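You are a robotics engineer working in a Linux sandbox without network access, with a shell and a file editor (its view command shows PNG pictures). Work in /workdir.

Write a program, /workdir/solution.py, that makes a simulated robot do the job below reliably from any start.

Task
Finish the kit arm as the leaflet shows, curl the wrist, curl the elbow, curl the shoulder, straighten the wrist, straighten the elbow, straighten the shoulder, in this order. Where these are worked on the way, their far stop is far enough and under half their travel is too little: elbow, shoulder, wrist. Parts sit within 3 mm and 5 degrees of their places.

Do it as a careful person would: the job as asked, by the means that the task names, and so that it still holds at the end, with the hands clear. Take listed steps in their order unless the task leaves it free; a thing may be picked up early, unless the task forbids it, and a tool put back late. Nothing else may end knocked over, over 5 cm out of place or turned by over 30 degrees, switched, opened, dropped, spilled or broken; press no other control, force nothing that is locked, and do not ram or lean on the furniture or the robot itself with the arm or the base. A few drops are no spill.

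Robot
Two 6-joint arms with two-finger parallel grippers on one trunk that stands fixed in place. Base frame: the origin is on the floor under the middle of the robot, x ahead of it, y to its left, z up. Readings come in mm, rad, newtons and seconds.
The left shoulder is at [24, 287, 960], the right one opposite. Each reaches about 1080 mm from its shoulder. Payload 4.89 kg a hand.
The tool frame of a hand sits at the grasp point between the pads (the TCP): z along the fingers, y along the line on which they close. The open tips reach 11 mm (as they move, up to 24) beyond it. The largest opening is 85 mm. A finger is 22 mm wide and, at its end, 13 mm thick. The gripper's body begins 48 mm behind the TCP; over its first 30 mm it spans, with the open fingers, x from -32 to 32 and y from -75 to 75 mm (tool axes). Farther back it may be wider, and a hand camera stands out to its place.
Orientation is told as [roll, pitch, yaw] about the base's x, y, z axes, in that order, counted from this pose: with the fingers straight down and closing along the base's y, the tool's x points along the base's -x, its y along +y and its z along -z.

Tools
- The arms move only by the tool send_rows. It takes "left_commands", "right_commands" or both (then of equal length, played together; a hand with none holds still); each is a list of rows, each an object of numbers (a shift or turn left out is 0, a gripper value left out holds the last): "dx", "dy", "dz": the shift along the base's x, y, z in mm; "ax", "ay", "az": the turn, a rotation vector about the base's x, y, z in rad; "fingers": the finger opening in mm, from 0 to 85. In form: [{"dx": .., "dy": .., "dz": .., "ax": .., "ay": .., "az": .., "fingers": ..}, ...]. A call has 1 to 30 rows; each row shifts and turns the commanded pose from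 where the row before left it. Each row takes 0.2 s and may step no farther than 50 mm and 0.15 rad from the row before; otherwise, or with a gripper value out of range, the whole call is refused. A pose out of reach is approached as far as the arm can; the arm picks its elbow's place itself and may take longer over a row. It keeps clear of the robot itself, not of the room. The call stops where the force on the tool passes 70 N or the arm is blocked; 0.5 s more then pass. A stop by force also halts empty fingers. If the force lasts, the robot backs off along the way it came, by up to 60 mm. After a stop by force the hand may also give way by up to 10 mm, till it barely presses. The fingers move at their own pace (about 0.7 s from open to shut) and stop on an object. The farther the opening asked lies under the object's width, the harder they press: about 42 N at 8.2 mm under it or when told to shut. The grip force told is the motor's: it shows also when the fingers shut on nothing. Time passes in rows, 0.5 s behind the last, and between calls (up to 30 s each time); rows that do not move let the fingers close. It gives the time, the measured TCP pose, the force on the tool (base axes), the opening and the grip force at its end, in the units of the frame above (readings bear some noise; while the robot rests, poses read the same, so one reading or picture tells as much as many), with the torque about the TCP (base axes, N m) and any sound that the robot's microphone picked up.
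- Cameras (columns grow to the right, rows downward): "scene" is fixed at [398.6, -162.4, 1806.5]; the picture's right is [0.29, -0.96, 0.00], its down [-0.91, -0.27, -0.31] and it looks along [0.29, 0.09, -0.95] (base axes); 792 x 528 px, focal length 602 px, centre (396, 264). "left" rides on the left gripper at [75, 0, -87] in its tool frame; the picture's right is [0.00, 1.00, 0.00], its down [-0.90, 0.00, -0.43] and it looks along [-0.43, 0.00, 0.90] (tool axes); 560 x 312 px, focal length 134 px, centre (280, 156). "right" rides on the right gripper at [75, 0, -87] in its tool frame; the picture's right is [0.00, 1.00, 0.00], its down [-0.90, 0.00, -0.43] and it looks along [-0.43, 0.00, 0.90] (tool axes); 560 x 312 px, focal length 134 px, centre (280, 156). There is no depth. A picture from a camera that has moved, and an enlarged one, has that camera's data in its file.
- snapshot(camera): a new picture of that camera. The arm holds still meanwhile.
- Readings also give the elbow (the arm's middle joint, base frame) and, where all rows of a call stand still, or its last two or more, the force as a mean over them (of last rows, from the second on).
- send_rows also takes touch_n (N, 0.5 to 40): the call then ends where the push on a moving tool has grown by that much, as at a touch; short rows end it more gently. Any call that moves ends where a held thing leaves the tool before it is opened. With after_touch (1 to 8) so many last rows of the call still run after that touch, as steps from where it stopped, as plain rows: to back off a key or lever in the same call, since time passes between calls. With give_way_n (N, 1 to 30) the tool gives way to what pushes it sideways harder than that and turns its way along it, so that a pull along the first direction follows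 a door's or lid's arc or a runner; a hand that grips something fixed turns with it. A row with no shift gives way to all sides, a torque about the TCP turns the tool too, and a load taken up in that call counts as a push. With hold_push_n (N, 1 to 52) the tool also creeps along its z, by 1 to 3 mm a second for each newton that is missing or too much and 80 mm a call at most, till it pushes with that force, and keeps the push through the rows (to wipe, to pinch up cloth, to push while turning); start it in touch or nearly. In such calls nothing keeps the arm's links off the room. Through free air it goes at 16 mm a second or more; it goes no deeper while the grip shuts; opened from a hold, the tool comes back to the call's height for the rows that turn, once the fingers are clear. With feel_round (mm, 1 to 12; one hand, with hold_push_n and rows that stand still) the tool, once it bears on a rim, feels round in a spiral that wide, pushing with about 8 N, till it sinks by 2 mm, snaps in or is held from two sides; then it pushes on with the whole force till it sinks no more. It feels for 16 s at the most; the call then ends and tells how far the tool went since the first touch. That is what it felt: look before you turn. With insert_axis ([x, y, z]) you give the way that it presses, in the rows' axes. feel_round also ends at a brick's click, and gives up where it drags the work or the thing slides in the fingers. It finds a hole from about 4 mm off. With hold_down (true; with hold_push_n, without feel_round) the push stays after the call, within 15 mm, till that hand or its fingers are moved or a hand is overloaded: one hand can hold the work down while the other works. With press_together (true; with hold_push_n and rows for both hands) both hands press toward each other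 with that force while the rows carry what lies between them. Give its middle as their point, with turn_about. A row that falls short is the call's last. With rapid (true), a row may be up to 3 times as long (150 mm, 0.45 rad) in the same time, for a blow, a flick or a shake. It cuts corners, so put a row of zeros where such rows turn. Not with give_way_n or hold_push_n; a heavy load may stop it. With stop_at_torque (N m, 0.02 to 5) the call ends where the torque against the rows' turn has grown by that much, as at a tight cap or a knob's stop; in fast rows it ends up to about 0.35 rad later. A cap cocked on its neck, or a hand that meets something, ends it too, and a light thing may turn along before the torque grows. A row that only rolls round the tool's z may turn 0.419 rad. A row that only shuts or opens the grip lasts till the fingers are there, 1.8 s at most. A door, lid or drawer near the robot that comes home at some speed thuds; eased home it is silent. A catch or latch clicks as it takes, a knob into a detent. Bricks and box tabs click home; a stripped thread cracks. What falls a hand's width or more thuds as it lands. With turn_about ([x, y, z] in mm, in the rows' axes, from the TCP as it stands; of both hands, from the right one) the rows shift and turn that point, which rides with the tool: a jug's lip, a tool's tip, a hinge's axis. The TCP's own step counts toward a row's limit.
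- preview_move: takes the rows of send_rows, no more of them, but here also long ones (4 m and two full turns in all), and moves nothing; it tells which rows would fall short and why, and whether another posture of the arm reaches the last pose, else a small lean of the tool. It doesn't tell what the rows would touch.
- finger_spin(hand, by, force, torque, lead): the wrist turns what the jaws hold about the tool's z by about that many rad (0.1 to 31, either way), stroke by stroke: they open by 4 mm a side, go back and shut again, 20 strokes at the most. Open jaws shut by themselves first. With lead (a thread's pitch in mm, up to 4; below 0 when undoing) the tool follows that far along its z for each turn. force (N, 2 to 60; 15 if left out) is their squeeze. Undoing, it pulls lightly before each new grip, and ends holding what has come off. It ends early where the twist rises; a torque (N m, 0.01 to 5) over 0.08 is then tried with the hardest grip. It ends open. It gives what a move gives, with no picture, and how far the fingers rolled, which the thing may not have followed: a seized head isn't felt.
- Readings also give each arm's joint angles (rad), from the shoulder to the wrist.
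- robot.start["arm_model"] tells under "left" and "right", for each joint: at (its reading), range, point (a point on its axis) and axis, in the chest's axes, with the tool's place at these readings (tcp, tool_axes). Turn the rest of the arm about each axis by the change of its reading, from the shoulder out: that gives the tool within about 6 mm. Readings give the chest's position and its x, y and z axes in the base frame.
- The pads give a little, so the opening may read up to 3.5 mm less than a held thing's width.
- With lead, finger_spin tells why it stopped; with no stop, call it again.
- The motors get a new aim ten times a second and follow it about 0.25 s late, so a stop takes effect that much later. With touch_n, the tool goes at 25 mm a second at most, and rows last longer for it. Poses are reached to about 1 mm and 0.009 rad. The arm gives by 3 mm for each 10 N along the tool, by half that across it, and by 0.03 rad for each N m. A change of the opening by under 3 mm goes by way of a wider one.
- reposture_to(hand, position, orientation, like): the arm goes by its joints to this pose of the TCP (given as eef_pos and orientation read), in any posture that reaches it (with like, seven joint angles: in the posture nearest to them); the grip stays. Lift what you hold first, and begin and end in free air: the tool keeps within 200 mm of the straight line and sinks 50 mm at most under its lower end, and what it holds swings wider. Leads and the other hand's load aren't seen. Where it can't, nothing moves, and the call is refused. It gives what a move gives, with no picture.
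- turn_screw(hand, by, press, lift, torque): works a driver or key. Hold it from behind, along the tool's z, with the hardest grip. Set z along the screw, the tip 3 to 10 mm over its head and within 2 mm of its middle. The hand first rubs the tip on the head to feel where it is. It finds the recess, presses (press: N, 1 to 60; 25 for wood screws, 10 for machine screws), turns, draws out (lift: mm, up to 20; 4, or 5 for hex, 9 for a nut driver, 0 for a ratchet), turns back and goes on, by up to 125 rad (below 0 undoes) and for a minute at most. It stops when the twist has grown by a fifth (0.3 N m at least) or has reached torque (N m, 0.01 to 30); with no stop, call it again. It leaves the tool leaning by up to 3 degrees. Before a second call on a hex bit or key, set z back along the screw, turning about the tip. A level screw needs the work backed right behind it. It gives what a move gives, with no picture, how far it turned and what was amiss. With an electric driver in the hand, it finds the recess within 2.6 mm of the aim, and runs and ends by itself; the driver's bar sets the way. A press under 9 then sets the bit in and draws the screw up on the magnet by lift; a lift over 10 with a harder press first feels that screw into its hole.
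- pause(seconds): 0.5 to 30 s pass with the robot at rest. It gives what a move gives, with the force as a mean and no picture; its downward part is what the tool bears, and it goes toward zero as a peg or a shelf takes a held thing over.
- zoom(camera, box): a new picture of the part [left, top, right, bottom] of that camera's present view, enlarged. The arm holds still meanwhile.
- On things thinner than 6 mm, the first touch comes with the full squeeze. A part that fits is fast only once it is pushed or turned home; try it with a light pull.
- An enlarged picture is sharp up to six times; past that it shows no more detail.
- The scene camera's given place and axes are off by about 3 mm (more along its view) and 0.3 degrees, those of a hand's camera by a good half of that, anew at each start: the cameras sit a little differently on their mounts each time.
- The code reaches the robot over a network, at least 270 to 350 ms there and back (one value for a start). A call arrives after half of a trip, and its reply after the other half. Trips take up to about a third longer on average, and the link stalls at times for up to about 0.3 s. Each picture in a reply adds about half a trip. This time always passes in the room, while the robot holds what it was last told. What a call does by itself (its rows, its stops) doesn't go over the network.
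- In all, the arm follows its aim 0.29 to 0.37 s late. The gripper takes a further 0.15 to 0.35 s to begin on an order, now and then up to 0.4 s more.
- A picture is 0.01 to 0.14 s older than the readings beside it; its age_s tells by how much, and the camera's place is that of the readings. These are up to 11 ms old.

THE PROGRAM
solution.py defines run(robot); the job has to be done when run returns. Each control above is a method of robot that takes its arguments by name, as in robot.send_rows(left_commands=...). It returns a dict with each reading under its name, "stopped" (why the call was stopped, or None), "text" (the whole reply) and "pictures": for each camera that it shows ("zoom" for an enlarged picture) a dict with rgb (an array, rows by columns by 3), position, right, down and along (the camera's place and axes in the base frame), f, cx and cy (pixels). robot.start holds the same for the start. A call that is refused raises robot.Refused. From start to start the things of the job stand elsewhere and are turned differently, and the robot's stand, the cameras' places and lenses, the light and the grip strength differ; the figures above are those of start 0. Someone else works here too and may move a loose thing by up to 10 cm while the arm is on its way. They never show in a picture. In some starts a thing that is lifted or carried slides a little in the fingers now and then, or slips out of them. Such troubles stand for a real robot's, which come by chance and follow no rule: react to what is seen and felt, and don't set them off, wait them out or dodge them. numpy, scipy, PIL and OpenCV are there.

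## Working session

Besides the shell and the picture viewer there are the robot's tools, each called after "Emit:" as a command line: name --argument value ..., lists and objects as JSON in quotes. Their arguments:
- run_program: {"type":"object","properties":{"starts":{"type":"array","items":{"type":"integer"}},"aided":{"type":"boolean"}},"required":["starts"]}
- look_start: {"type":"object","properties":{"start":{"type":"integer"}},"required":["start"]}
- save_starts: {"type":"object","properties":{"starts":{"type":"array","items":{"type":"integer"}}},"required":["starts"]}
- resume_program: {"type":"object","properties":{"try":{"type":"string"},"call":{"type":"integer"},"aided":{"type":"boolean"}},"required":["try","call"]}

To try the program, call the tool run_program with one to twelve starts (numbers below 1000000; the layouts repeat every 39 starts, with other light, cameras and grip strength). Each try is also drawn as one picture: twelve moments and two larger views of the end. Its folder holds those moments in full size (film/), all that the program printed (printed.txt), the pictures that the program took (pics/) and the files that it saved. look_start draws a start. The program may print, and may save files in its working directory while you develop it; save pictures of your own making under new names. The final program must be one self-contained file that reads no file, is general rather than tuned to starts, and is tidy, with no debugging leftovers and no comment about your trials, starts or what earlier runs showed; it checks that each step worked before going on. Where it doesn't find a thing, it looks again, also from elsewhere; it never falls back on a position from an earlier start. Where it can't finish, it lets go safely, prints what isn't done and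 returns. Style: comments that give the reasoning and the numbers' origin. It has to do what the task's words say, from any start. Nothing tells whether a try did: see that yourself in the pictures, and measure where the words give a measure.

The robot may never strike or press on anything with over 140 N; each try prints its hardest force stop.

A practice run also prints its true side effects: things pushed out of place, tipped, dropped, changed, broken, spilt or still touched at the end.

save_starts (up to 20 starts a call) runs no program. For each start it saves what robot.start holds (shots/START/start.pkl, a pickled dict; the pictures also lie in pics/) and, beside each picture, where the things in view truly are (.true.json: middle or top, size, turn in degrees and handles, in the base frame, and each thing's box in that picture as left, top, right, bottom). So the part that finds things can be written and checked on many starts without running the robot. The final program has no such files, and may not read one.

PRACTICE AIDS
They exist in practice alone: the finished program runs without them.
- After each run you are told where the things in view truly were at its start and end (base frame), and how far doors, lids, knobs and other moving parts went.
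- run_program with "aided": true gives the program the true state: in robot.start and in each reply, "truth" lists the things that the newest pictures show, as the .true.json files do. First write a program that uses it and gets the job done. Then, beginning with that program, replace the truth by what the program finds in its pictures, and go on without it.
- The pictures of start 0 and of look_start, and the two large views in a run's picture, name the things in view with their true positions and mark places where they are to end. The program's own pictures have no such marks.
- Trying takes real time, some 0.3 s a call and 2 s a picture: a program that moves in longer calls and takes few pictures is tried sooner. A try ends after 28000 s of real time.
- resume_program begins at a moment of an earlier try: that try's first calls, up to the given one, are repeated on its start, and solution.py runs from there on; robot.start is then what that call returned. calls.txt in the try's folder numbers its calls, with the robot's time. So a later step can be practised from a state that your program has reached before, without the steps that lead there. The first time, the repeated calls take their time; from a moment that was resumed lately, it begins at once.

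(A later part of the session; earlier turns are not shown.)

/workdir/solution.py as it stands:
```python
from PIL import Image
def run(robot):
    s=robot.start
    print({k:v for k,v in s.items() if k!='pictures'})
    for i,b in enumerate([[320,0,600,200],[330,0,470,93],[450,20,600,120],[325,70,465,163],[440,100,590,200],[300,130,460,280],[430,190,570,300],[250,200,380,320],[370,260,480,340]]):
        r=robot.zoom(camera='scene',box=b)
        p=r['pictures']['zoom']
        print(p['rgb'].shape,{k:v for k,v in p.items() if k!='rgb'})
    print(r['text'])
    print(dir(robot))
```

```bash
cd /workdir; ls shots/1/pics; cat > /tmp/a.py <<'E'
import pickle,json,numpy as np
from PIL import Image
ims=[]
for s in list(range(20))+[39,40,41]:
    st=pickle.load(open(f'shots/{s}/start.pkl','rb'))
    p=st['pictures']['scene']
    print(s,'cam',p['position'],p['along'],p['right'],p['f'],'L',st['left_eef_pos'],'R',st['right_eef_pos'],st['chest position'],st['pictures']['left']['f'],st['pictures']['right']['f'])
    th={}
    for c in ['scene','left','right']:
        for t in json.load(open(f'shots/{s}/pics/000_{c}.true.json'))['things']: th[t['name']]=t
    for n,t in th.items():
        print('    ',n,t['centre'],t.get('yaw'),t.get('size'),t.get('axis'),t.get('shut_open'))
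    ims.append(p['rgb'])
for k in range(0,20,4):
    a=np.vstack([np.hstack(ims[k:k+2]),np.hstack(ims[k+2:k+4])])
    Image.fromarray(a).save(f'/tmp/m{k//4}.png')
E
python3 /tmp/a.py
```

```text
000_left.json
000_left.png
000_left.true.json
000_right.json
000_right.png
000_right.true.json
000_scene.json
000_scene.png
000_scene.true.json
0 cam [ 398.6 -162.4 1806.5] [ 0.2941  0.0877 -0.9517] [ 0.2858 -0.9583  0.    ] 601.6 L [439.3, 178.4, 1234.9] R [497.2, -259.0, 1222.1] [0.1, -0.0, 960.1] 133.7 133.7
     green battery pack [650.0, -1.0, 751.0] -94.0 [68.0, 37.0, 19.0] None None
     black servo board [730.0, 170.0, 751.0] -177.0 [60.0, 46.0, 19.0] None None
     red receiver stick [682.0, -90.0, 750.0] 164.0 [36.0, 16.0, 15.0] None None
     purple claw servo [633.0, -192.0, 758.0] 113.0 [23.0, 12.0, 32.0] None None
     white claw [710.0, 16.0, 768.0] -79.0 [34.0, 19.0, 52.0] None None
     wrist [808.0, -50.0, 997.0] None None [1.0, 0.0, 0.0] [0.0, 50.0]
     elbow [808.0, -50.0, 948.0] None None [1.0, 0.0, 0.0] [0.0, 80.0]
     shoulder [808.0, -50.0, 872.0] None None [1.0, 0.0, 0.0] [0.0, 30.0]
1 cam [ 223.2  117.3 1810.4] [ 0.2672 -0.1206 -0.9561] [-0.4114 -0.9115  0.    ] 646.0 L [461.6, 107.9, 1161.8] R [482.4, -284.9, 1225.1] [0.1, 0.2, 960.1] 133.7 133.7
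     green battery pack [636.0, 168.0, 751.0] -90.0 [68.0, 37.0, 19.0] None None
     black servo board [479.0, 3.0, 751.0] -140.0 [60.0, 46.0, 19.0] None None
     red receiver stick [474.0, -205.0, 751.0] -14.0 [36.0, 16.0, 15.0] None None
     purple claw servo [378.0, -66.0, 758.0] 139.0 [23.0, 12.0, 32.0] None None
     white claw [441.0, -61.0, 768.0] -153.0 [34.0, 19.0, 52.0] None None
     wrist [571.0, -76.0, 997.0] None None [0.71, -0.71, 0.0] [0.0, 50.0]
     elbow [571.0, -76.0, 948.0] None None [0.71, -0.71, 0.0] [0.0, 80.0]
     shoulder [571.0, -76.0, 872.0] None None [0.71, -0.71, 0.0] [0.0, 30.0]
2 cam [ 482.   305.4 1813.4] [ 0.1469 -0.2272 -0.9627] [-0.8398 -0.5429  0.    ] 684.9 L [446.1, 160.2, 1216.3] R [455.1, -133.8, 1183.9] [-0.1, 0.2, 960.0] 133.7 133.7
     green battery pack [531.0, 77.0, 751.0] -118.0 [68.0, 37.0, 19.0] None None
     black servo board [684.0, 242.0, 751.0] 161.0 [60.0, 46.0, 19.0] None None
     red receiver stick [454.0, 49.0, 750.0] -106.0 [36.0, 16.0, 15.0] None None
     purple claw servo [598.0, 110.0, 758.0] 117.0 [23.0, 12.0, 32.0] None None
     white claw [457.0, -20.0, 768.0] 111.0 [34.0, 19.0, 52.0] None None
     wrist [642.0, -6.0, 997.0] None None [0.71, -0.71, 0.0] [0.0, 50.0]
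     elbow [642.0, -6.0, 948.0] None None [0.71, -0.71, 0.0] [0.0, 80.0]
     shoulder [642.0, -6.0, 872.0] None None [0.71, -0.71, 0.0] [0.0, 30.0]
3 cam [ 243.9   79.  1791.1] [ 0.3907  0.0508 -0.9191] [ 0.129  -0.9916  0.    ] 725.3 L [473.4, 300.4, 1221.5] R [462.8, -103.8, 1182.0] [0.1, -0.1, 960.1] 133.7 133.7
     green battery pack [521.0, 86.0, 751.0] 161.0 [68.0, 37.0, 19.0] None None
     black servo board [619.0, 150.0, 751.0] -140.0 [60.0, 46.0, 19.0] None None
     red receiver stick [687.0, 288.0, 750.0] 43.0 [36.0, 16.0, 15.0] None None
     purple claw servo [538.0, 154.0, 758.0] 96.0 [23.0, 12.0, 32.0] None None
     white claw [542.0, -42.0, 769.0] 175.0 [34.0, 19.0, 52.0] None None
     wrist [677.0, 30.0, 997.0] None None [0.71, -0.71, 0.0] [0.0, 50.0]
     elbow [677.0, 30.0, 948.0] None None [0.71, -0.71, 0.0] [0.0, 80.0]
     shoulder [677.0, 30.0, 872.0] None None [0.71, -0.71, 0.0] [0.0, 30.0]
4 cam [ 389.1  -95.1 1777.7] [ 0.3936  0.0934 -0.9145] [ 0.2308 -0.973   0.    ] 725.3 L [536.0, 164.6, 1184.5] R [594.6, -297.2, 1163.3] [0.0, -0.1, 960.0] 133.7 133.7
     green battery pack [912.0, 84.0, 751.0] -20.0 [68.0, 37.0, 19.0] None None
     black servo board [691.0, -53.0, 751.0] 63.0 [60.0, 46.0, 19.0] None None
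     red receiver stick [857.0, 165.0, 750.0] -94.0 [36.0, 16.0, 15.0] None None
     purple claw servo [734.0, 8.0, 758.0] 129.0 [23.0, 12.0, 32.0] None None
     white claw [737.0, -196.0, 769.0] 167.0 [34.0, 19.0, 52.0] None None
     wrist [819.0, -112.0, 997.0] None None [0.71, -0.71, 0.0] [0.0, 50.0]
     elbow [819.0, -112.0, 948.0] None None [0.71, -0.71, 0.0] [0.0, 80.0]
     shoulder [819.0, -112.0, 872.0] None None [0.71, -0.71, 0.0] [0.0, 30.0]
5 cam [ 262.2   18.4 1802.2] [ 0.2849 -0.0146 -0.9584] [-0.0513 -0.9987  0.    ] 552.1 L [492.0, 268.6, 1188.2] R [509.0, -234.5, 1218.2] [0.1, -0.2, 959.9] 133.7 133.7
     green battery pack [453.0, -109.0, 752.0] 97.0 [68.0, 37.0, 19.0] None None
     black servo board [717.0, 220.0, 751.0] 25.0 [60.0, 46.0, 19.0] None None
     red receiver stick [640.0, 157.0, 750.0] 53.0 [36.0, 16.0, 15.0] None None
     purple claw servo [390.0, -13.0, 758.0] -5.0 [23.0, 12.0, 32.0] None None
     white claw [532.0, 75.0, 768.0] -84.0 [34.0, 19.0, 52.0] None None
     wrist [642.0, -6.0, 997.0] None None [0.71, -0.71, 0.0] [0.0, 50.0]
     elbow [642.0, -6.0, 948.0] None None [0.71, -0.71, 0.0] [0.0, 80.0]
     shoulder [642.0, -6.0, 872.0] None None [0.71, -0.71, 0.0] [0.0, 30.0]
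6 cam [ 479.7   73.5 1833.1] [ 0.1496 -0.1037 -0.9833] [-0.5695 -0.822   0.    ] 625.4 L [529.1, 184.7, 1160.5] R [572.8, -290.4, 1168.7] [0.1, -0.1, 959.9] 133.7 133.7
     green battery pack [657.0, 48.0, 751.0] -145.0 [68.0, 37.0, 19.0] None None
     black servo board [833.0, 87.0, 751.0] 30.0 [60.0, 46.0, 19.0] None None
     red receiver stick [562.0, -133.0, 750.0] 12.0 [36.0, 16.0, 15.0] None None
     purple claw servo [506.0, -127.0, 758.0] -127.0 [23.0, 12.0, 32.0] None None
     white claw [598.0, -218.0, 769.0] 36.0 [34.0, 19.0, 52.0] None None
     wrist [748.0, -112.0, 997.0] None None [0.71, -0.71, 0.0] [0.0, 50.0]
     elbow [748.0, -112.0, 948.0] None None [0.71, -0.71, 0.0] [0.0, 80.0]
     shoulder [748.0, -112.0, 872.0] None None [0.71, -0.71, 0.0] [0.0, 30.0]
7 cam [ 521.8  145.9 1832.8] [ 0.1027 -0.1098 -0.9886] [-0.7303 -0.6831  0.    ] 652.1 L [580.9, 238.4, 1145.5] R [521.5, -204.9, 1174.9] [0.0, -0.1, 960.0] 133.7 133.7
     green battery pack [653.0, 132.0, 751.0] -140.0 [68.0, 37.0, 19.0] None None
     black servo board [713.0, 68.0, 751.0] 52.0 [60.0, 46.0, 19.0] None None
     red receiver stick [521.0, -110.0, 750.0] -66.0 [36.0, 16.0, 15.0] None None
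     purple claw servo [495.0, -38.0, 758.0] 68.0 [23.0, 12.0, 32.0] None None
     white claw [577.0, -72.0, 768.0] 22.0 [34.0, 19.0, 52.0] None None
     wrist [748.0, -41.0, 997.0] None None [0.71, -0.71, 0.0] [0.0, 50.0]
     elbow [748.0, -41.0, 948.0] None None [0.71, -0.71, 0.0] [0.0, 80.0]
     shoulder [748.0, -41.0, 872.0] None None [0.71, -0.71, 0.0] [0.0, 30.0]
8 cam [ 178.2  196.2 1775. ] [ 0.3848 -0.101  -0.9174] [-0.2539 -0.9672  0.    ] 674.3 L [607.9, 370.1, 1154.4] R [376.2, -96.3, 1232.2] [0.0, 0.0, 960.0] 133.7 133.7
     green battery pack [540.0, 181.0, 751.0] -46.0 [68.0, 37.0, 19.0] None None
     black servo board [663.0, 255.0, 751.0] 110.0 [60.0, 46.0, 19.0] None None
     red receiver stick [517.0, -84.0, 751.0] 170.0 [36.0, 16.0, 15.0] None None
     purple claw servo [474.0, 118.0, 758.0] -166.0 [23.0, 12.0, 32.0] None None
     white claw [419.0, 45.0, 768.0] -177.0 [34.0, 19.0, 52.0] None None
     wrist [607.0, 30.0, 997.0] None None [0.71, -0.71, 0.0] [0.0, 50.0]
     elbow [607.0, 30.0, 948.0] None None [0.71, -0.71, 0.0] [0.0, 80.0]
     shoulder [607.0, 30.0, 872.0] None None [0.71, -0.71, 0.0] [0.0, 30.0]
     black bump stop [791.0, 433.0, 750.0] -135.0 [28.0, 27.0, 16.0] None None
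     flanged rod bearing [789.0, 346.0, 760.0] -135.0 [30.0, 29.0, 36.0] None None
9 cam [ 148.7  -84.7 1814.8] [ 0.2822  0.0092 -0.9593] [ 0.0324 -0.9995  0.    ] 589.7 L [516.4, 218.7, 1208.0] R [586.7, -246.2, 1170.2] [0.1, -0.1, 959.9] 133.7 133.7
     green battery pack [404.0, -58.0, 751.0] -58.0 [68.0, 37.0, 19.0] None None
     black servo board [442.0, 219.0, 751.0] 65.0 [60.0, 46.0, 19.0] None None
     red receiver stick [411.0, -184.0, 750.0] 122.0 [36.0, 16.0, 15.0] None None
     purple claw servo [390.0, -248.0, 758.0] 101.0 [23.0, 12.0, 32.0] None None
     white claw [478.0, -112.0, 768.0] -89.0 [34.0, 19.0, 52.0] None None
     wrist [558.0, 0.0, 997.0] None None [1.0, 0.0, 0.0] [0.0, 50.0]
     elbow [558.0, 0.0, 948.0] None None [1.0, 0.0, 0.0] [0.0, 80.0]
     shoulder [558.0, 0.0, 872.0] None None [1.0, 0.0, 0.0] [0.0, 30.0]
10 cam [ 192.1   19.4 1816. ] [ 0.2194  0.0055 -0.9756] [ 0.025  -0.9997  0.    ] 710.9 L [443.5, 167.8, 1226.7] R [456.2, -129.9, 1196.1] [0.1, 0.1, 959.9] 133.7 133.7
     green battery pack [388.0, 43.0, 751.0] -108.0 [68.0, 37.0, 19.0] None None
     black servo board [356.0, 197.0, 751.0] 15.0 [60.0, 46.0, 19.0] None None
     red receiver stick [355.0, -109.0, 750.0] 175.0 [36.0, 16.0, 15.0] None None
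     purple claw servo [535.0, -87.0, 759.0] -14.0 [23.0, 12.0, 32.0] None None
     white claw [405.0, -152.0, 768.0] -142.0 [34.0, 19.0, 52.0] None None
     wrist [508.0, 50.0, 997.0] None None [1.0, 0.0, 0.0] [0.0, 50.0]
     elbow [508.0, 50.0, 948.0] None None [1.0, 0.0, 0.0] [0.0, 80.0]
     shoulder [508.0, 50.0, 872.0] None None [1.0, 0.0, 0.0] [0.0, 30.0]
11 cam [ 400.6   11.3 1795.7] [ 0.3345 -0.0445 -0.9414] [-0.1319 -0.9913  0.    ] 657.3 L [453.3, 138.8, 1240.5] R [508.4, -235.1, 1154.5] [0.1, -0.2, 960.1] 133.7 133.7
     green battery pack [720.0, 67.0, 751.0] -67.0 [68.0, 37.0, 19.0] None None
     black servo board [975.0, 105.0, 751.0] -5.0 [60.0, 46.0, 19.0] None None
     red receiver stick [668.0, -184.0, 751.0] 12.0 [36.0, 16.0, 15.0] None None
     purple claw servo [616.0, -51.0, 758.0] 151.0 [23.0, 12.0, 32.0] None None
     white claw [669.0, -18.0, 768.0] 176.0 [34.0, 19.0, 52.0] None None
     wrist [819.0, -41.0, 997.0] None None [0.71, -0.71, 0.0] [0.0, 50.0]
     elbow [819.0, -41.0, 948.0] None None [0.71, -0.71, 0.0] [0.0, 80.0]
     shoulder [819.0, -41.0, 872.0] None None [0.71, -0.71, 0.0] [0.0, 30.0]
12 cam [ 268.6  -70.  1804.9] [ 0.3059  0.1262 -0.9437] [ 0.3813 -0.9244  0.    ] 725.3 L [509.8, 232.7, 1183.1] R [523.5, -200.4, 1178.7] [0.0, 0.1, 959.8] 133.7 133.7
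     green battery pack [517.0, 83.0, 751.0] -150.0 [68.0, 37.0, 19.0] None None
     black servo board [508.0, 194.0, 751.0] 120.0 [60.0, 46.0, 19.0] None None
     red receiver stick [483.0, -47.0, 750.0] 65.0 [36.0, 16.0, 15.0] None None
     purple claw servo [619.0, -159.0, 759.0] 32.0 [23.0, 12.0, 32.0] None None
     white claw [534.0, -43.0, 768.0] -27.0 [34.0, 19.0, 52.0] None None
     wrist [658.0, 0.0, 997.0] None None [1.0, 0.0, 0.0] [0.0, 50.0]
     elbow [658.0, 0.0, 948.0] None None [1.0, 0.0, 0.0] [0.0, 80.0]
     shoulder [658.0, 0.0, 872.0] None None [1.0, 0.0, 0.0] [0.0, 30.0]
     flanged rod bearing [563.0, 353.0, 760.0] -90.0 [30.0, 29.0, 36.0] None None
     black bump stop [503.0, 353.0, 750.0] -90.0 [28.0, 27.0, 16.0] None None
13 cam [ 362.    78.8 1799.7] [ 0.3726 -0.1193 -0.9203] [-0.305  -0.9524  0.    ] 725.3 L [539.4, 151.9, 1175.7] R [524.8, -196.5, 1161.0] [-0.0, 0.1, 959.7] 133.7 133.7
     green battery pack [676.0, 93.0, 751.0] 112.0 [68.0, 37.0, 19.0] None None
     black servo board [895.0, 129.0, 751.0] 141.0 [60.0, 46.0, 19.0] None None
     red receiver stick [622.0, -205.0, 751.0] -17.0 [36.0, 16.0, 15.0] None None
     purple claw servo [637.0, 27.0, 758.0] -73.0 [23.0, 12.0, 32.0] None None
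     white claw [537.0, -13.0, 768.0] 48.0 [34.0, 19.0, 52.0] None None
     wrist [748.0, -41.0, 997.0] None None [0.71, -0.71, 0.0] [0.0, 50.0]
     elbow [748.0, -41.0, 948.0] None None [0.71, -0.71, 0.0] [0.0, 80.0]
     shoulder [748.0, -41.0, 872.0] None None [0.71, -0.71, 0.0] [0.0, 30.0]
14 cam [ 342.8  245.  1821.8] [ 0.1845 -0.1368 -0.9733] [-0.5955 -0.8033  0.    ] 651.4 L [478.0, 293.2, 1233.6] R [466.9, -83.8, 1144.0] [0.1, 0.0, 960.1] 133.7 133.7
     green battery pack [488.0, 137.0, 751.0] 109.0 [68.0, 37.0, 19.0] None None
     black servo board [584.0, 246.0, 751.0] -93.0 [60.0, 46.0, 19.0] None None
     red receiver stick [737.0, 258.0, 750.0] -121.0 [36.0, 16.0, 15.0] None None
     purple claw servo [390.0, 10.0, 758.0] -19.0 [23.0, 12.0, 32.0] None None
     white claw [431.0, 60.0, 768.0] 30.0 [34.0, 19.0, 52.0] None None
     wrist [642.0, 65.0, 997.0] None None [0.71, -0.71, 0.0] [0.0, 50.0]
     elbow [642.0, 65.0, 948.0] None None [0.71, -0.71, 0.0] [0.0, 80.0]
     shoulder [642.0, 65.0, 872.0] None None [0.71, -0.71, 0.0] [0.0, 30.0]
     kit arm leaflet [767.0, -106.0, 875.0] -139.0 [420.0, 193.0, 265.0] None None
15 cam [ 184.9  566.  1448. ] [ 0.4047 -0.6666 -0.6259] [-0.8548 -0.5189  0.    ] 725.3 L [527.1, 190.2, 1172.4] R [517.5, -215.5, 1185.0] [0.1, 0.0, 959.9] 133.7 133.7
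     green battery pack [580.0, -48.0, 751.0] 165.0 [68.0, 37.0, 19.0] None None
     black servo board [594.0, 179.0, 751.0] -3.0 [60.0, 46.0, 19.0] None None
     red receiver stick [656.0, 157.0, 750.0] -90.0 [36.0, 16.0, 15.0] None None
     purple claw servo [608.0, -252.0, 758.0] 97.0 [23.0, 12.0, 32.0] None None
     white claw [558.0, -119.0, 768.0] -62.0 [34.0, 19.0, 52.0] None None
     wrist [708.0, -50.0, 997.0] None None [1.0, 0.0, 0.0] [0.0, 50.0]
     elbow [708.0, -50.0, 948.0] None None [1.0, 0.0, 0.0] [0.0, 80.0]
     shoulder [708.0, -50.0, 872.0] None None [1.0, 0.0, 0.0] [0.0, 30.0]
     flanged rod bearing [613.0, 303.0, 760.0] -90.0 [30.0, 29.0, 36.0] None None
     black bump stop [553.0, 303.0, 750.0] -90.0 [28.0, 27.0, 16.0] None None
16 cam [ 598.9  211.  1812.5] [ 0.1075 -0.2562 -0.9606] [-0.922  -0.3871  0.    ] 725.3 L [512.4, 227.5, 1208.7] R [499.1, -254.7, 1154.7] [0.1, -0.0, 960.0] 133.7 133.7
     green battery pack [610.0, -59.0, 751.0] 16.0 [68.0, 37.0, 19.0] None None
     black servo board [866.0, 200.0, 751.0] -95.0 [60.0, 46.0, 19.0] None None
     red receiver stick [692.0, 7.0, 750.0] 99.0 [36.0, 16.0, 15.0] None None
     purple claw servo [753.0, 18.0, 758.0] 36.0 [23.0, 12.0, 32.0] None None
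     white claw [782.0, 141.0, 768.0] 58.0 [34.0, 19.0, 52.0] None None
     wrist [819.0, -41.0, 997.0] None None [0.71, -0.71, 0.0] [0.0, 50.0]
     elbow [819.0, -41.0, 948.0] None None [0.71, -0.71, 0.0] [0.0, 80.0]
     shoulder [819.0, -41.0, 872.0] None None [0.71, -0.71, 0.0] [0.0, 30.0]
17 cam [ 401.5   13.6 1818.2] [ 0.2203 -0.1357 -0.9659] [-0.5244 -0.8515  0.    ] 725.3 L [530.3, 182.3, 1196.3] R [610.2, -302.7, 1144.5] [-0.0, -0.1, 960.0] 133.7 133.7
     green battery pack [563.0, -161.0, 751.0] 36.0 [68.0, 37.0, 19.0] None None
     black servo board [570.0, 104.0, 751.0] 129.0 [60.0, 46.0, 19.0] None None
     red receiver stick [741.0, -277.0, 751.0] 169.0 [36.0, 16.0, 15.0] None None
     purple claw servo [558.0, -233.0, 758.0] 108.0 [23.0, 12.0, 32.0] None None
     white claw [735.0, -228.0, 769.0] -91.0 [34.0, 19.0, 52.0] None None
     wrist [708.0, -50.0, 997.0] None None [1.0, 0.0, 0.0] [0.0, 50.0]
     elbow [708.0, -50.0, 948.0] None None [1.0, 0.0, 0.0] [0.0, 80.0]
     shoulder [708.0, -50.0, 872.0] None None [1.0, 0.0, 0.0] [0.0, 30.0]
     flanged rod bearing [613.0, 241.0, 760.0] -90.0 [30.0, 29.0, 36.0] None None
18 cam [ 262.6   91.1 1802.7] [ 0.2434 -0.1292 -0.9613] [-0.469  -0.8832  0.    ] 675.0 L [453.5, 137.9, 1226.0] R [443.4, -168.5, 1234.5] [-0.0, 0.1, 960.0] 133.7 133.7
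     green battery pack [476.0, 25.0, 751.0] 17.0 [68.0, 37.0, 19.0] None None
     black servo board [653.0, 167.0, 751.0] -129.0 [60.0, 46.0, 19.0] None None
     red receiver stick [540.0, 123.0, 750.0] -32.0 [36.0, 16.0, 15.0] None None
     purple claw servo [488.0, -105.0, 759.0] 0.0 [23.0, 12.0, 32.0] None None
     white claw [393.0, -76.0, 768.0] -108.0 [34.0, 19.0, 52.0] None None
     wrist [607.0, -41.0, 997.0] None None [0.71, -0.71, 0.0] [0.0, 50.0]
     elbow [607.0, -41.0, 948.0] None None [0.71, -0.71, 0.0] [0.0, 80.0]
     shoulder [607.0, -41.0, 872.0] None None [0.71, -0.71, 0.0] [0.0, 30.0]
19 cam [ 155.9   25.1 1803.7] [ 0.3    -0.0083 -0.9539] [-0.0275 -0.9996  0.    ] 627.9 L [510.9, 230.4, 1224.7] R [562.6, -269.3, 1164.3] [0.1, -0.1, 960.0] 133.7 133.7
     green battery pack [391.0, 79.0, 751.0] -100.0 [68.0, 37.0, 19.0] None None
     black servo board [423.0, 225.0, 751.0] 178.0 [60.0, 46.0, 19.0] None None
     red receiver stick [446.0, -122.0, 750.0] -53.0 [36.0, 16.0, 15.0] None None
     purple claw servo [570.0, -226.0, 759.0] 107.0 [23.0, 12.0, 32.0] None None
     white claw [495.0, -246.0, 769.0] -23.0 [34.0, 19.0, 52.0] None None
     wrist [558.0, 0.0, 997.0] None None [1.0, 0.0, 0.0] [0.0, 50.0]
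     elbow [558.0, 0.0, 948.0] None None [1.0, 0.0, 0.0] [0.0, 80.0]
     shoulder [558.0, 0.0, 872.0] None None [1.0, 0.0, 0.0] [0.0, 30.0]
39 cam [ 518.7   56.3 1823. ] [ 0.1655 -0.1478 -0.9751] [-0.6662 -0.7458  0.    ] 699.4 L [448.8, 153.2, 1208.0] R [544.9, -331.3, 1210.8] [0.0, -0.1, 960.1] 133.7 133.7
     green battery pack [650.0, 0.0, 751.0] -94.0 [68.0, 37.0, 19.0] None None
     black servo board [730.0, 170.0, 751.0] -177.0 [60.0, 46.0, 19.0] None None
     red receiver stick [682.0, -90.0, 750.0] 164.0 [36.0, 16.0, 15.0] None None
     purple claw servo [633.0, -192.0, 758.0] 113.0 [23.0, 12.0, 32.0] None None
     white claw [710.0, 16.0, 768.0] -79.0 [34.0, 19.0, 52.0] None None
     wrist [808.0, -50.0, 997.0] None None [1.0, 0.0, 0.0] [0.0, 50.0]
     elbow [808.0, -50.0, 948.0] None None [1.0, 0.0, 0.0] [0.0, 80.0]
     shoulder [808.0, -50.0, 872.0] None None [1.0, 0.0, 0.0] [0.0, 30.0]
40 cam [ 199.4   19.8 1820.3] [ 0.288  -0.0649 -0.9554] [-0.2198 -0.9755  0.    ] 626.6 L [540.8, 146.7, 1172.2] R [580.5, -412.4, 1173.4] [0.1, -0.0, 960.1] 133.7 133.7
     green battery pack [636.0, 168.0, 751.0] -90.0 [68.0, 37.0, 19.0] None None
     black servo board [479.0, 3.0, 751.0] -140.0 [60.0, 46.0, 19.0] None None
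     red receiver stick [474.0, -205.0, 751.0] -14.0 [36.0, 16.0, 15.0] None None
     purple claw servo [378.0, -66.0, 758.0] 139.0 [23.0, 12.0, 32.0] None None
     white claw [441.0, -61.0, 768.0] -153.0 [34.0, 19.0, 52.0] None None
     wrist [571.0, -76.0, 997.0] None None [0.71, -0.71, 0.0] [0.0, 50.0]
     elbow [571.0, -76.0, 948.0] None None [0.71, -0.71, 0.0] [0.0, 80.0]
     shoulder [571.0, -76.0, 872.0] None None [0.71, -0.71, 0.0] [0.0, 30.0]
     flanged rod bearing [710.0, 197.0, 760.0] -135.0 [30.0, 29.0, 36.0] None None
41 cam [ 266.7  106.6 1797.1] [ 0.3312 -0.0813 -0.9401] [-0.2385 -0.9711  0.    ] 725.3 L [485.0, 280.7, 1144.1] R [535.4, -165.6, 1170.6] [0.3, 0.1, 960.0] 133.7 133.7
     green battery pack [531.0, 77.0, 751.0] -118.0 [68.0, 37.0, 19.0] None None
     black servo board [684.0, 242.0, 751.0] 161.0 [60.0, 46.0, 19.0] None None
     red receiver stick [454.0, 49.0, 750.0] -106.0 [36.0, 16.0, 15.0] None None
     purple claw servo [598.0, 110.0, 758.0] 117.0 [23.0, 12.0, 32.0] None None
     white claw [457.0, -20.0, 768.0] 111.0 [34.0, 19.0, 52.0] None None
     wrist [642.0, -6.0, 997.0] None None [0.71, -0.71, 0.0] [0.0, 50.0]
     elbow [642.0, -6.0, 948.0] None None [0.71, -0.71, 0.0] [0.0, 80.0]
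     shoulder [642.0, -6.0, 872.0] None None [0.71, -0.71, 0.0] [0.0, 30.0]
     kit arm leaflet [810.0, -140.0, 875.0] -139.0 [420.0, 193.0, 265.0] None None
```

View /tmp/m0.png

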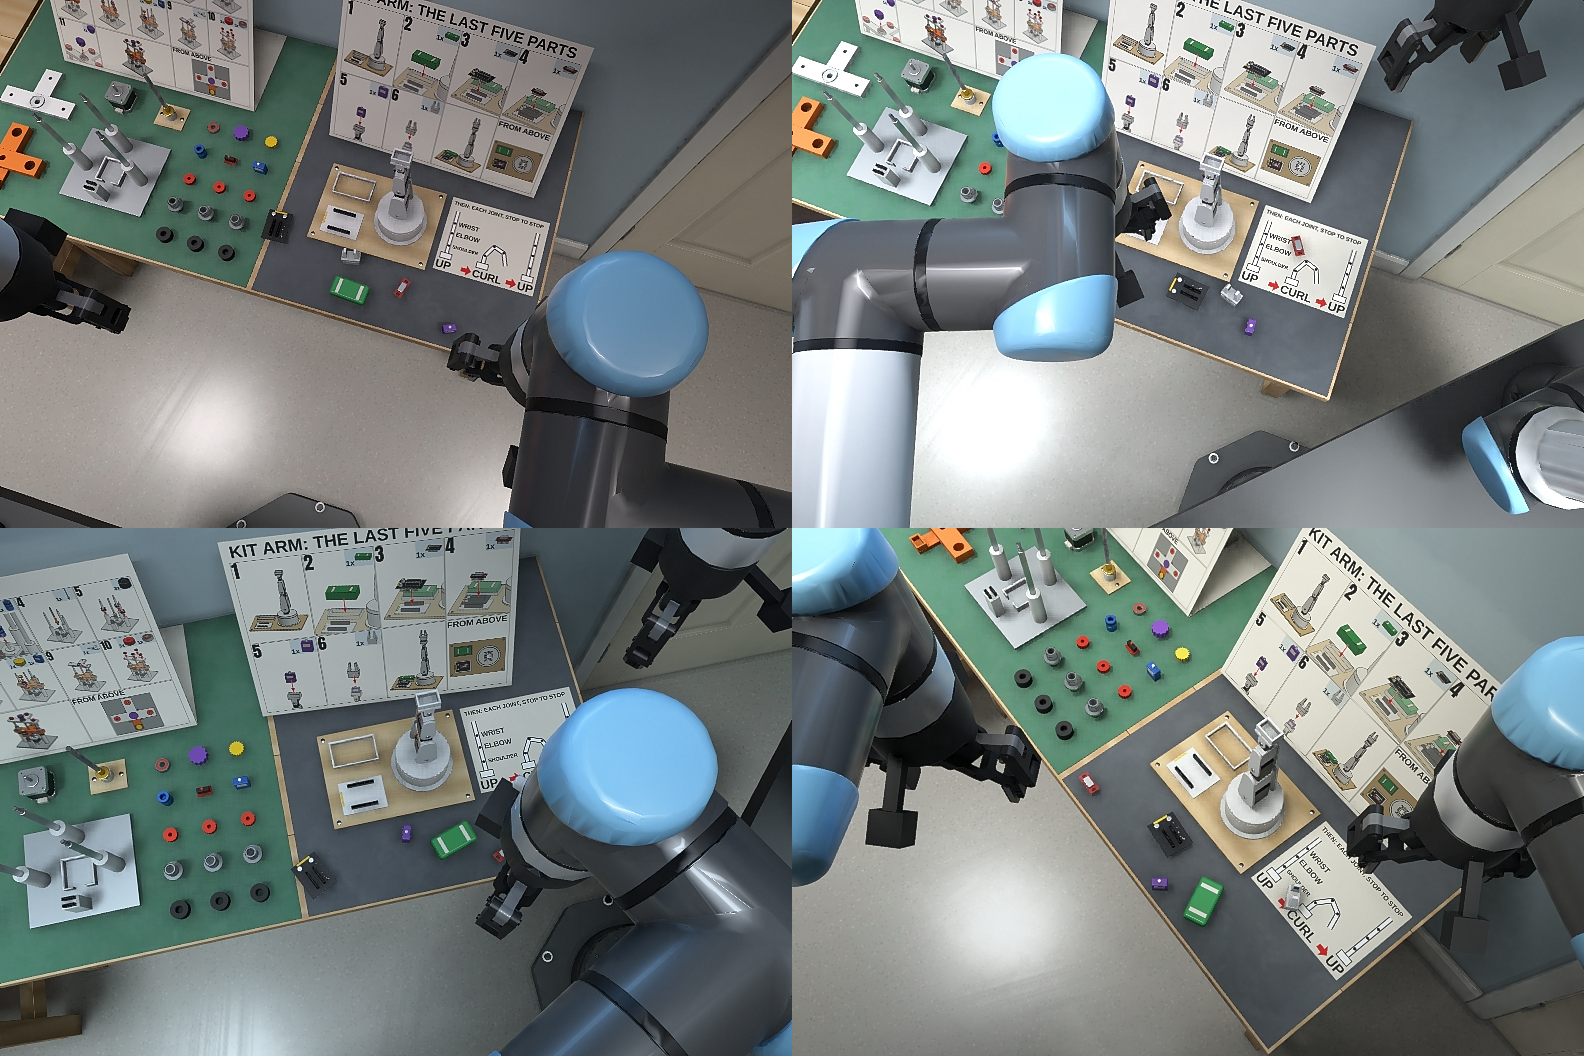

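View /tmp/m1.png

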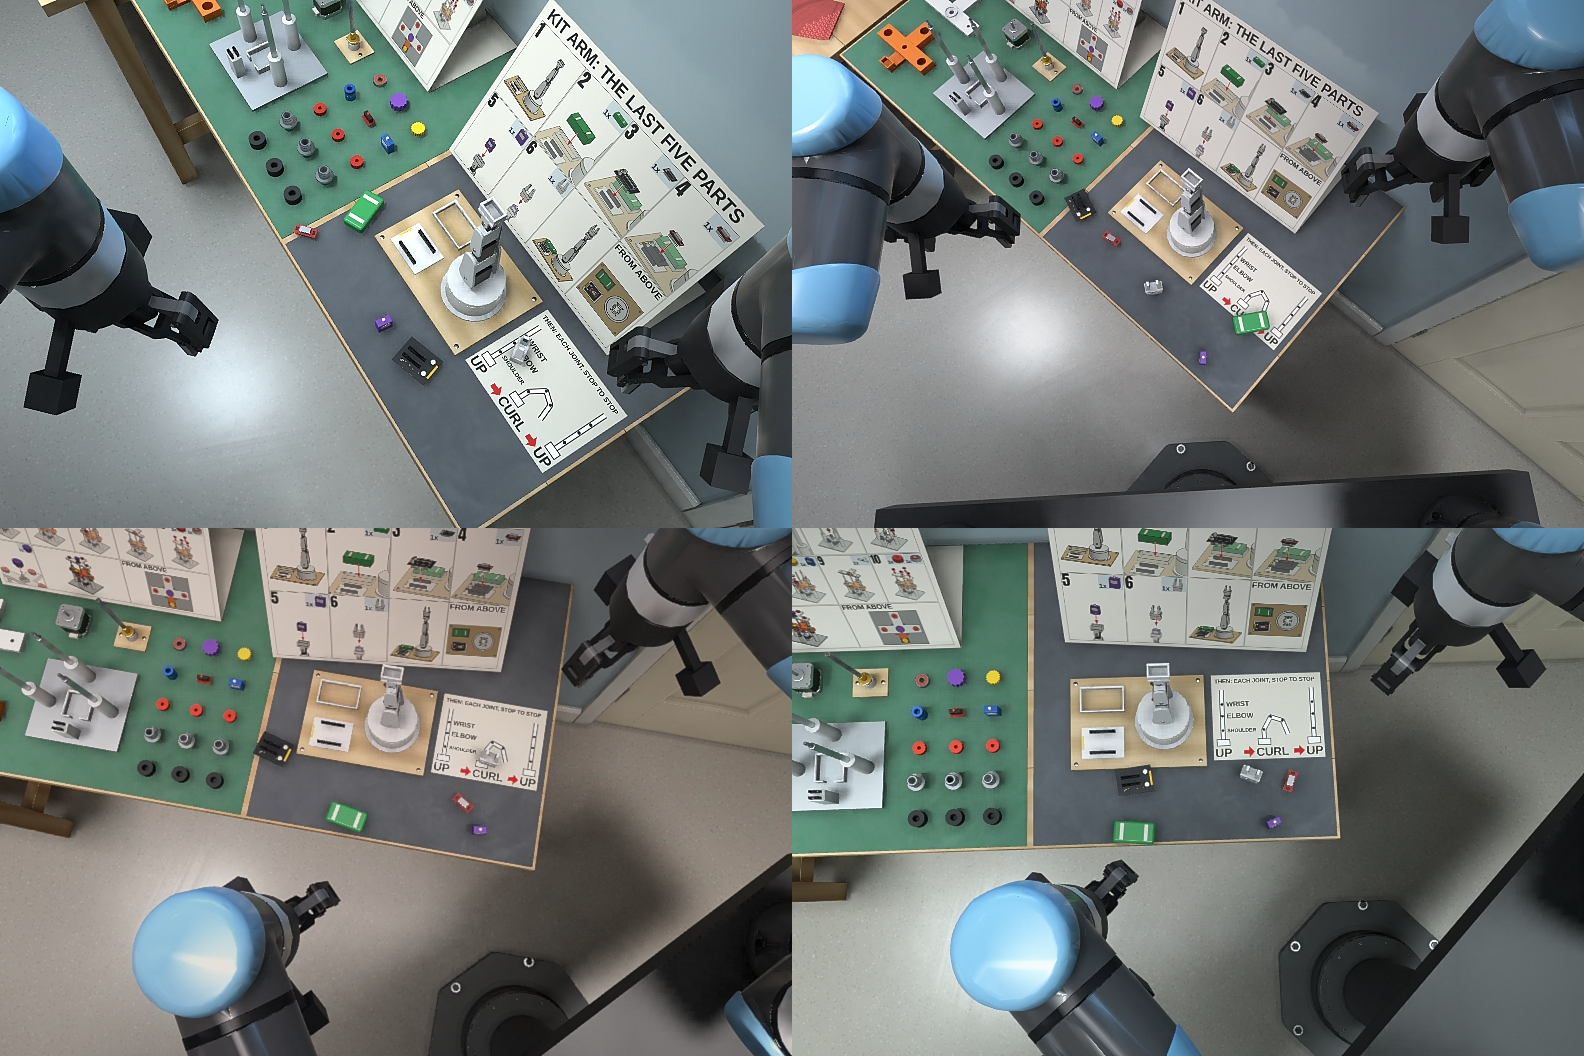

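View /tmp/m2.png

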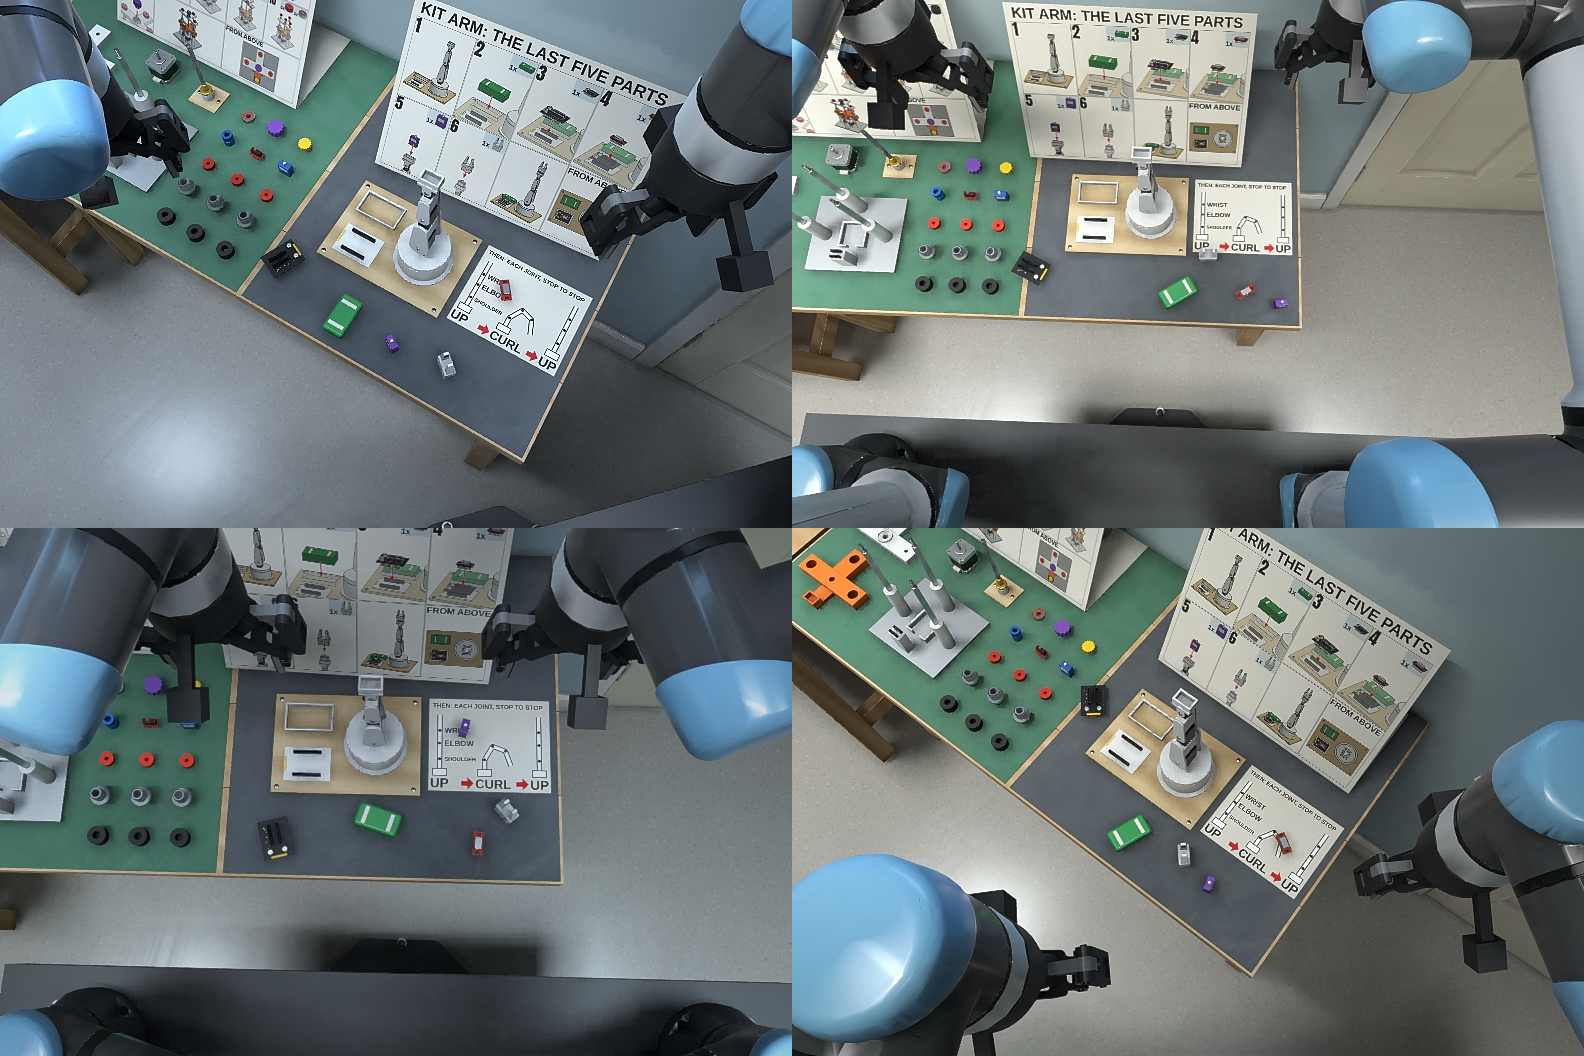

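View /tmp/m3.png

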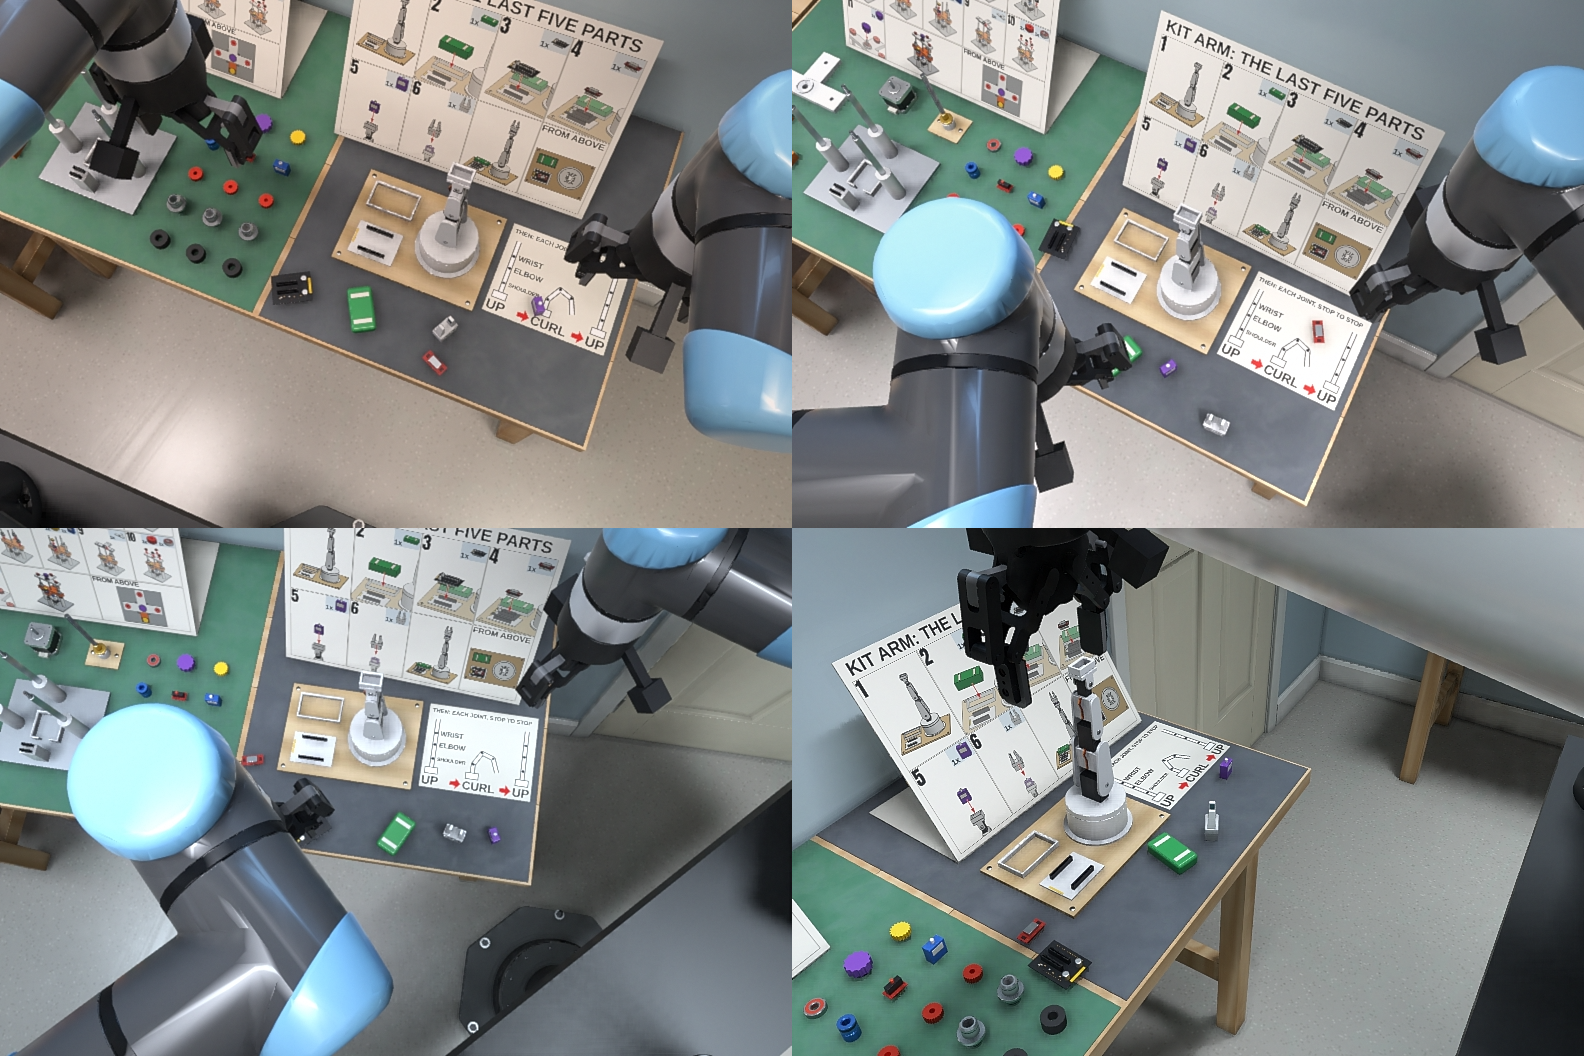

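```bash
mkdir -p /workdir/dev; cd /workdir/dev; cat > base.py <<'E'
import math, pickle, time, os, sys
import numpy as np
from scipy.spatial.transform import Rotation as Rot
R0=np.diag([-1.,1,-1])
def Rv(v): return Rot.from_rotvec(np.asarray(v,float)).as_matrix()
def Rz(a): return Rv([0,0,a])
def Ry(a): return Rv([0,a,0])
def Rx(a): return Rv([a,0,0])
def logR(R): return Rot.from_matrix(R).as_rotvec()
D=math.pi/180
class Dev:
    def __init__(s,robot):
        s.r=robot; s.last=dict(robot.start); s.shots=[]
    def upd(s,r):
        s.last.update(r); return r
    def pose(s,h):
        return np.array(s.last[h+'_eef_pos'],float), Rot.from_euler('xyz',s.last[h+'_orientation']).as_matrix()@R0
    def move(s,h,p,R=None,f=None,step=40,astep=.13,show=False,tail=0,**kw):
        p0,R1=s.pose(h)
        if R is None: R=R1
        d=np.array(p,float)-p0; w=logR(R@R1.T)
        n=max(1,math.ceil(np.linalg.norm(d)/step),math.ceil(np.linalg.norm(w)/astep))
        row=dict(dx=d[0]/n,dy=d[1]/n,dz=d[2]/n,ax=w[0]/n,ay=w[1]/n,az=w[2]/n)
        if f is not None: row['fingers']=f
        rows=[row]*n+[{'dx':0}]*tail
        while rows:
            r=s.upd(s.r.send_rows(**{h+'_commands':rows[:30]},**kw)); rows=rows[30:]
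            if r['stopped']: break
        p1,R2=s.pose(h)
        print('move',h,np.round(p,1),'err',np.round(p1-p,2),np.round(logR(R2@R.T),4),'F',r.get(h+'_wrist_force'),'gap',r.get(h+'_finger_gap'),'t',r.get('t'),r['stopped'],list(r.get('pictures',{})))
        if show: print(r['text'])
        return r
    def zoom_at(s,cam,P,half,tag='',cd=None):
        c=s.cam(cam)
        q=np.array(P,float)-c['position']; z=q@c['along']
        u=c['cx']+c['f']*(q@c['right'])/z; v=c['cy']+c['f']*(q@c['down'])/z
        W,H=2*c['cx'],2*c['cy']
        hh=max(c['f']*half/z,H/12); hw=hh*W/H
        hh=min(hh,H/2); hw=min(hw,W/2)
        u=min(max(u,hw),W-hw); v=min(max(v,hh),H-hh)
        r=s.r.zoom(camera=cam,box=[u-hw,v-hh,u+hw,v+hh])
        p=dict(r['pictures']['zoom']); p['tag']=tag; p['cam']=cam
        if cam!='scene': p['tool']=s.pose(cam); p['gap']=s.last[cam+'_finger_gap']
        s.shots.append(p); return p
    def cam(s,cam):
        if cam=='scene': return s.r.start['pictures']['scene']
        p,R=s.pose(cam)
        a=math.radians(25.5)
        return dict(position=p+R@[75,0,-87],right=R@[0,1,0],down=R@[-math.cos(a),0,-math.sin(a)],along=R@[-math.sin(a),0,math.cos(a)],f=133.7,cx=280,cy=156)
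    def snap(s,cam,tag=''):
        r=s.r.snapshot(camera=cam); p=dict(r['pictures'][cam]); p['tag']=tag; p['cam']=cam
        if cam!='scene': p['tool']=s.pose(cam); p['gap']=s.last[cam+'_finger_gap']
        s.shots.append(p); return p
    def save(s):
        pickle.dump(s.shots,open('shots.pkl','wb'))
def truth(robot):
    return {t['name']:t for t in robot.start['truth']}
E
cat > e1.py <<'E'
def run(robot):
    print(os.getcwd(), sys.version, os.path.exists('/workdir/dev/base.py'))
    d=Dev(robot); K=np.array([658,0,742.])
    d.move('right',[350,-500,1200],R0,show=True)
    h='left'
    P=K+[0,95,10]
    for i,(pos,yaw,pit) in enumerate([([-30,110,190],0,0),([-30,130,130],0,0),([0,150,150],-90,0),([-20,150,150],-45,0),([-40,130,150],45,0),([-120,95,130],0,-30),([0,200,110],-90,-30)]):
        R=Rz(yaw*D)@Ry(pit*D)@R0
        d.move(h,K+pos,R,show=(i==0))
        d.move(h,K+pos,R)
        d.snap(h,f'v{i}')
        d.zoom_at(h,K+[0,60,8],90,f'v{i}plate')
        d.zoom_at(h,K+[35,95,12],45,f'v{i}tray')
        d.zoom_at(h,K+[-35,95,12],45,f'v{i}pcb')
    d.save()
E
cat base.py e1.py > ../solution.py
```

```text
(no output)
```

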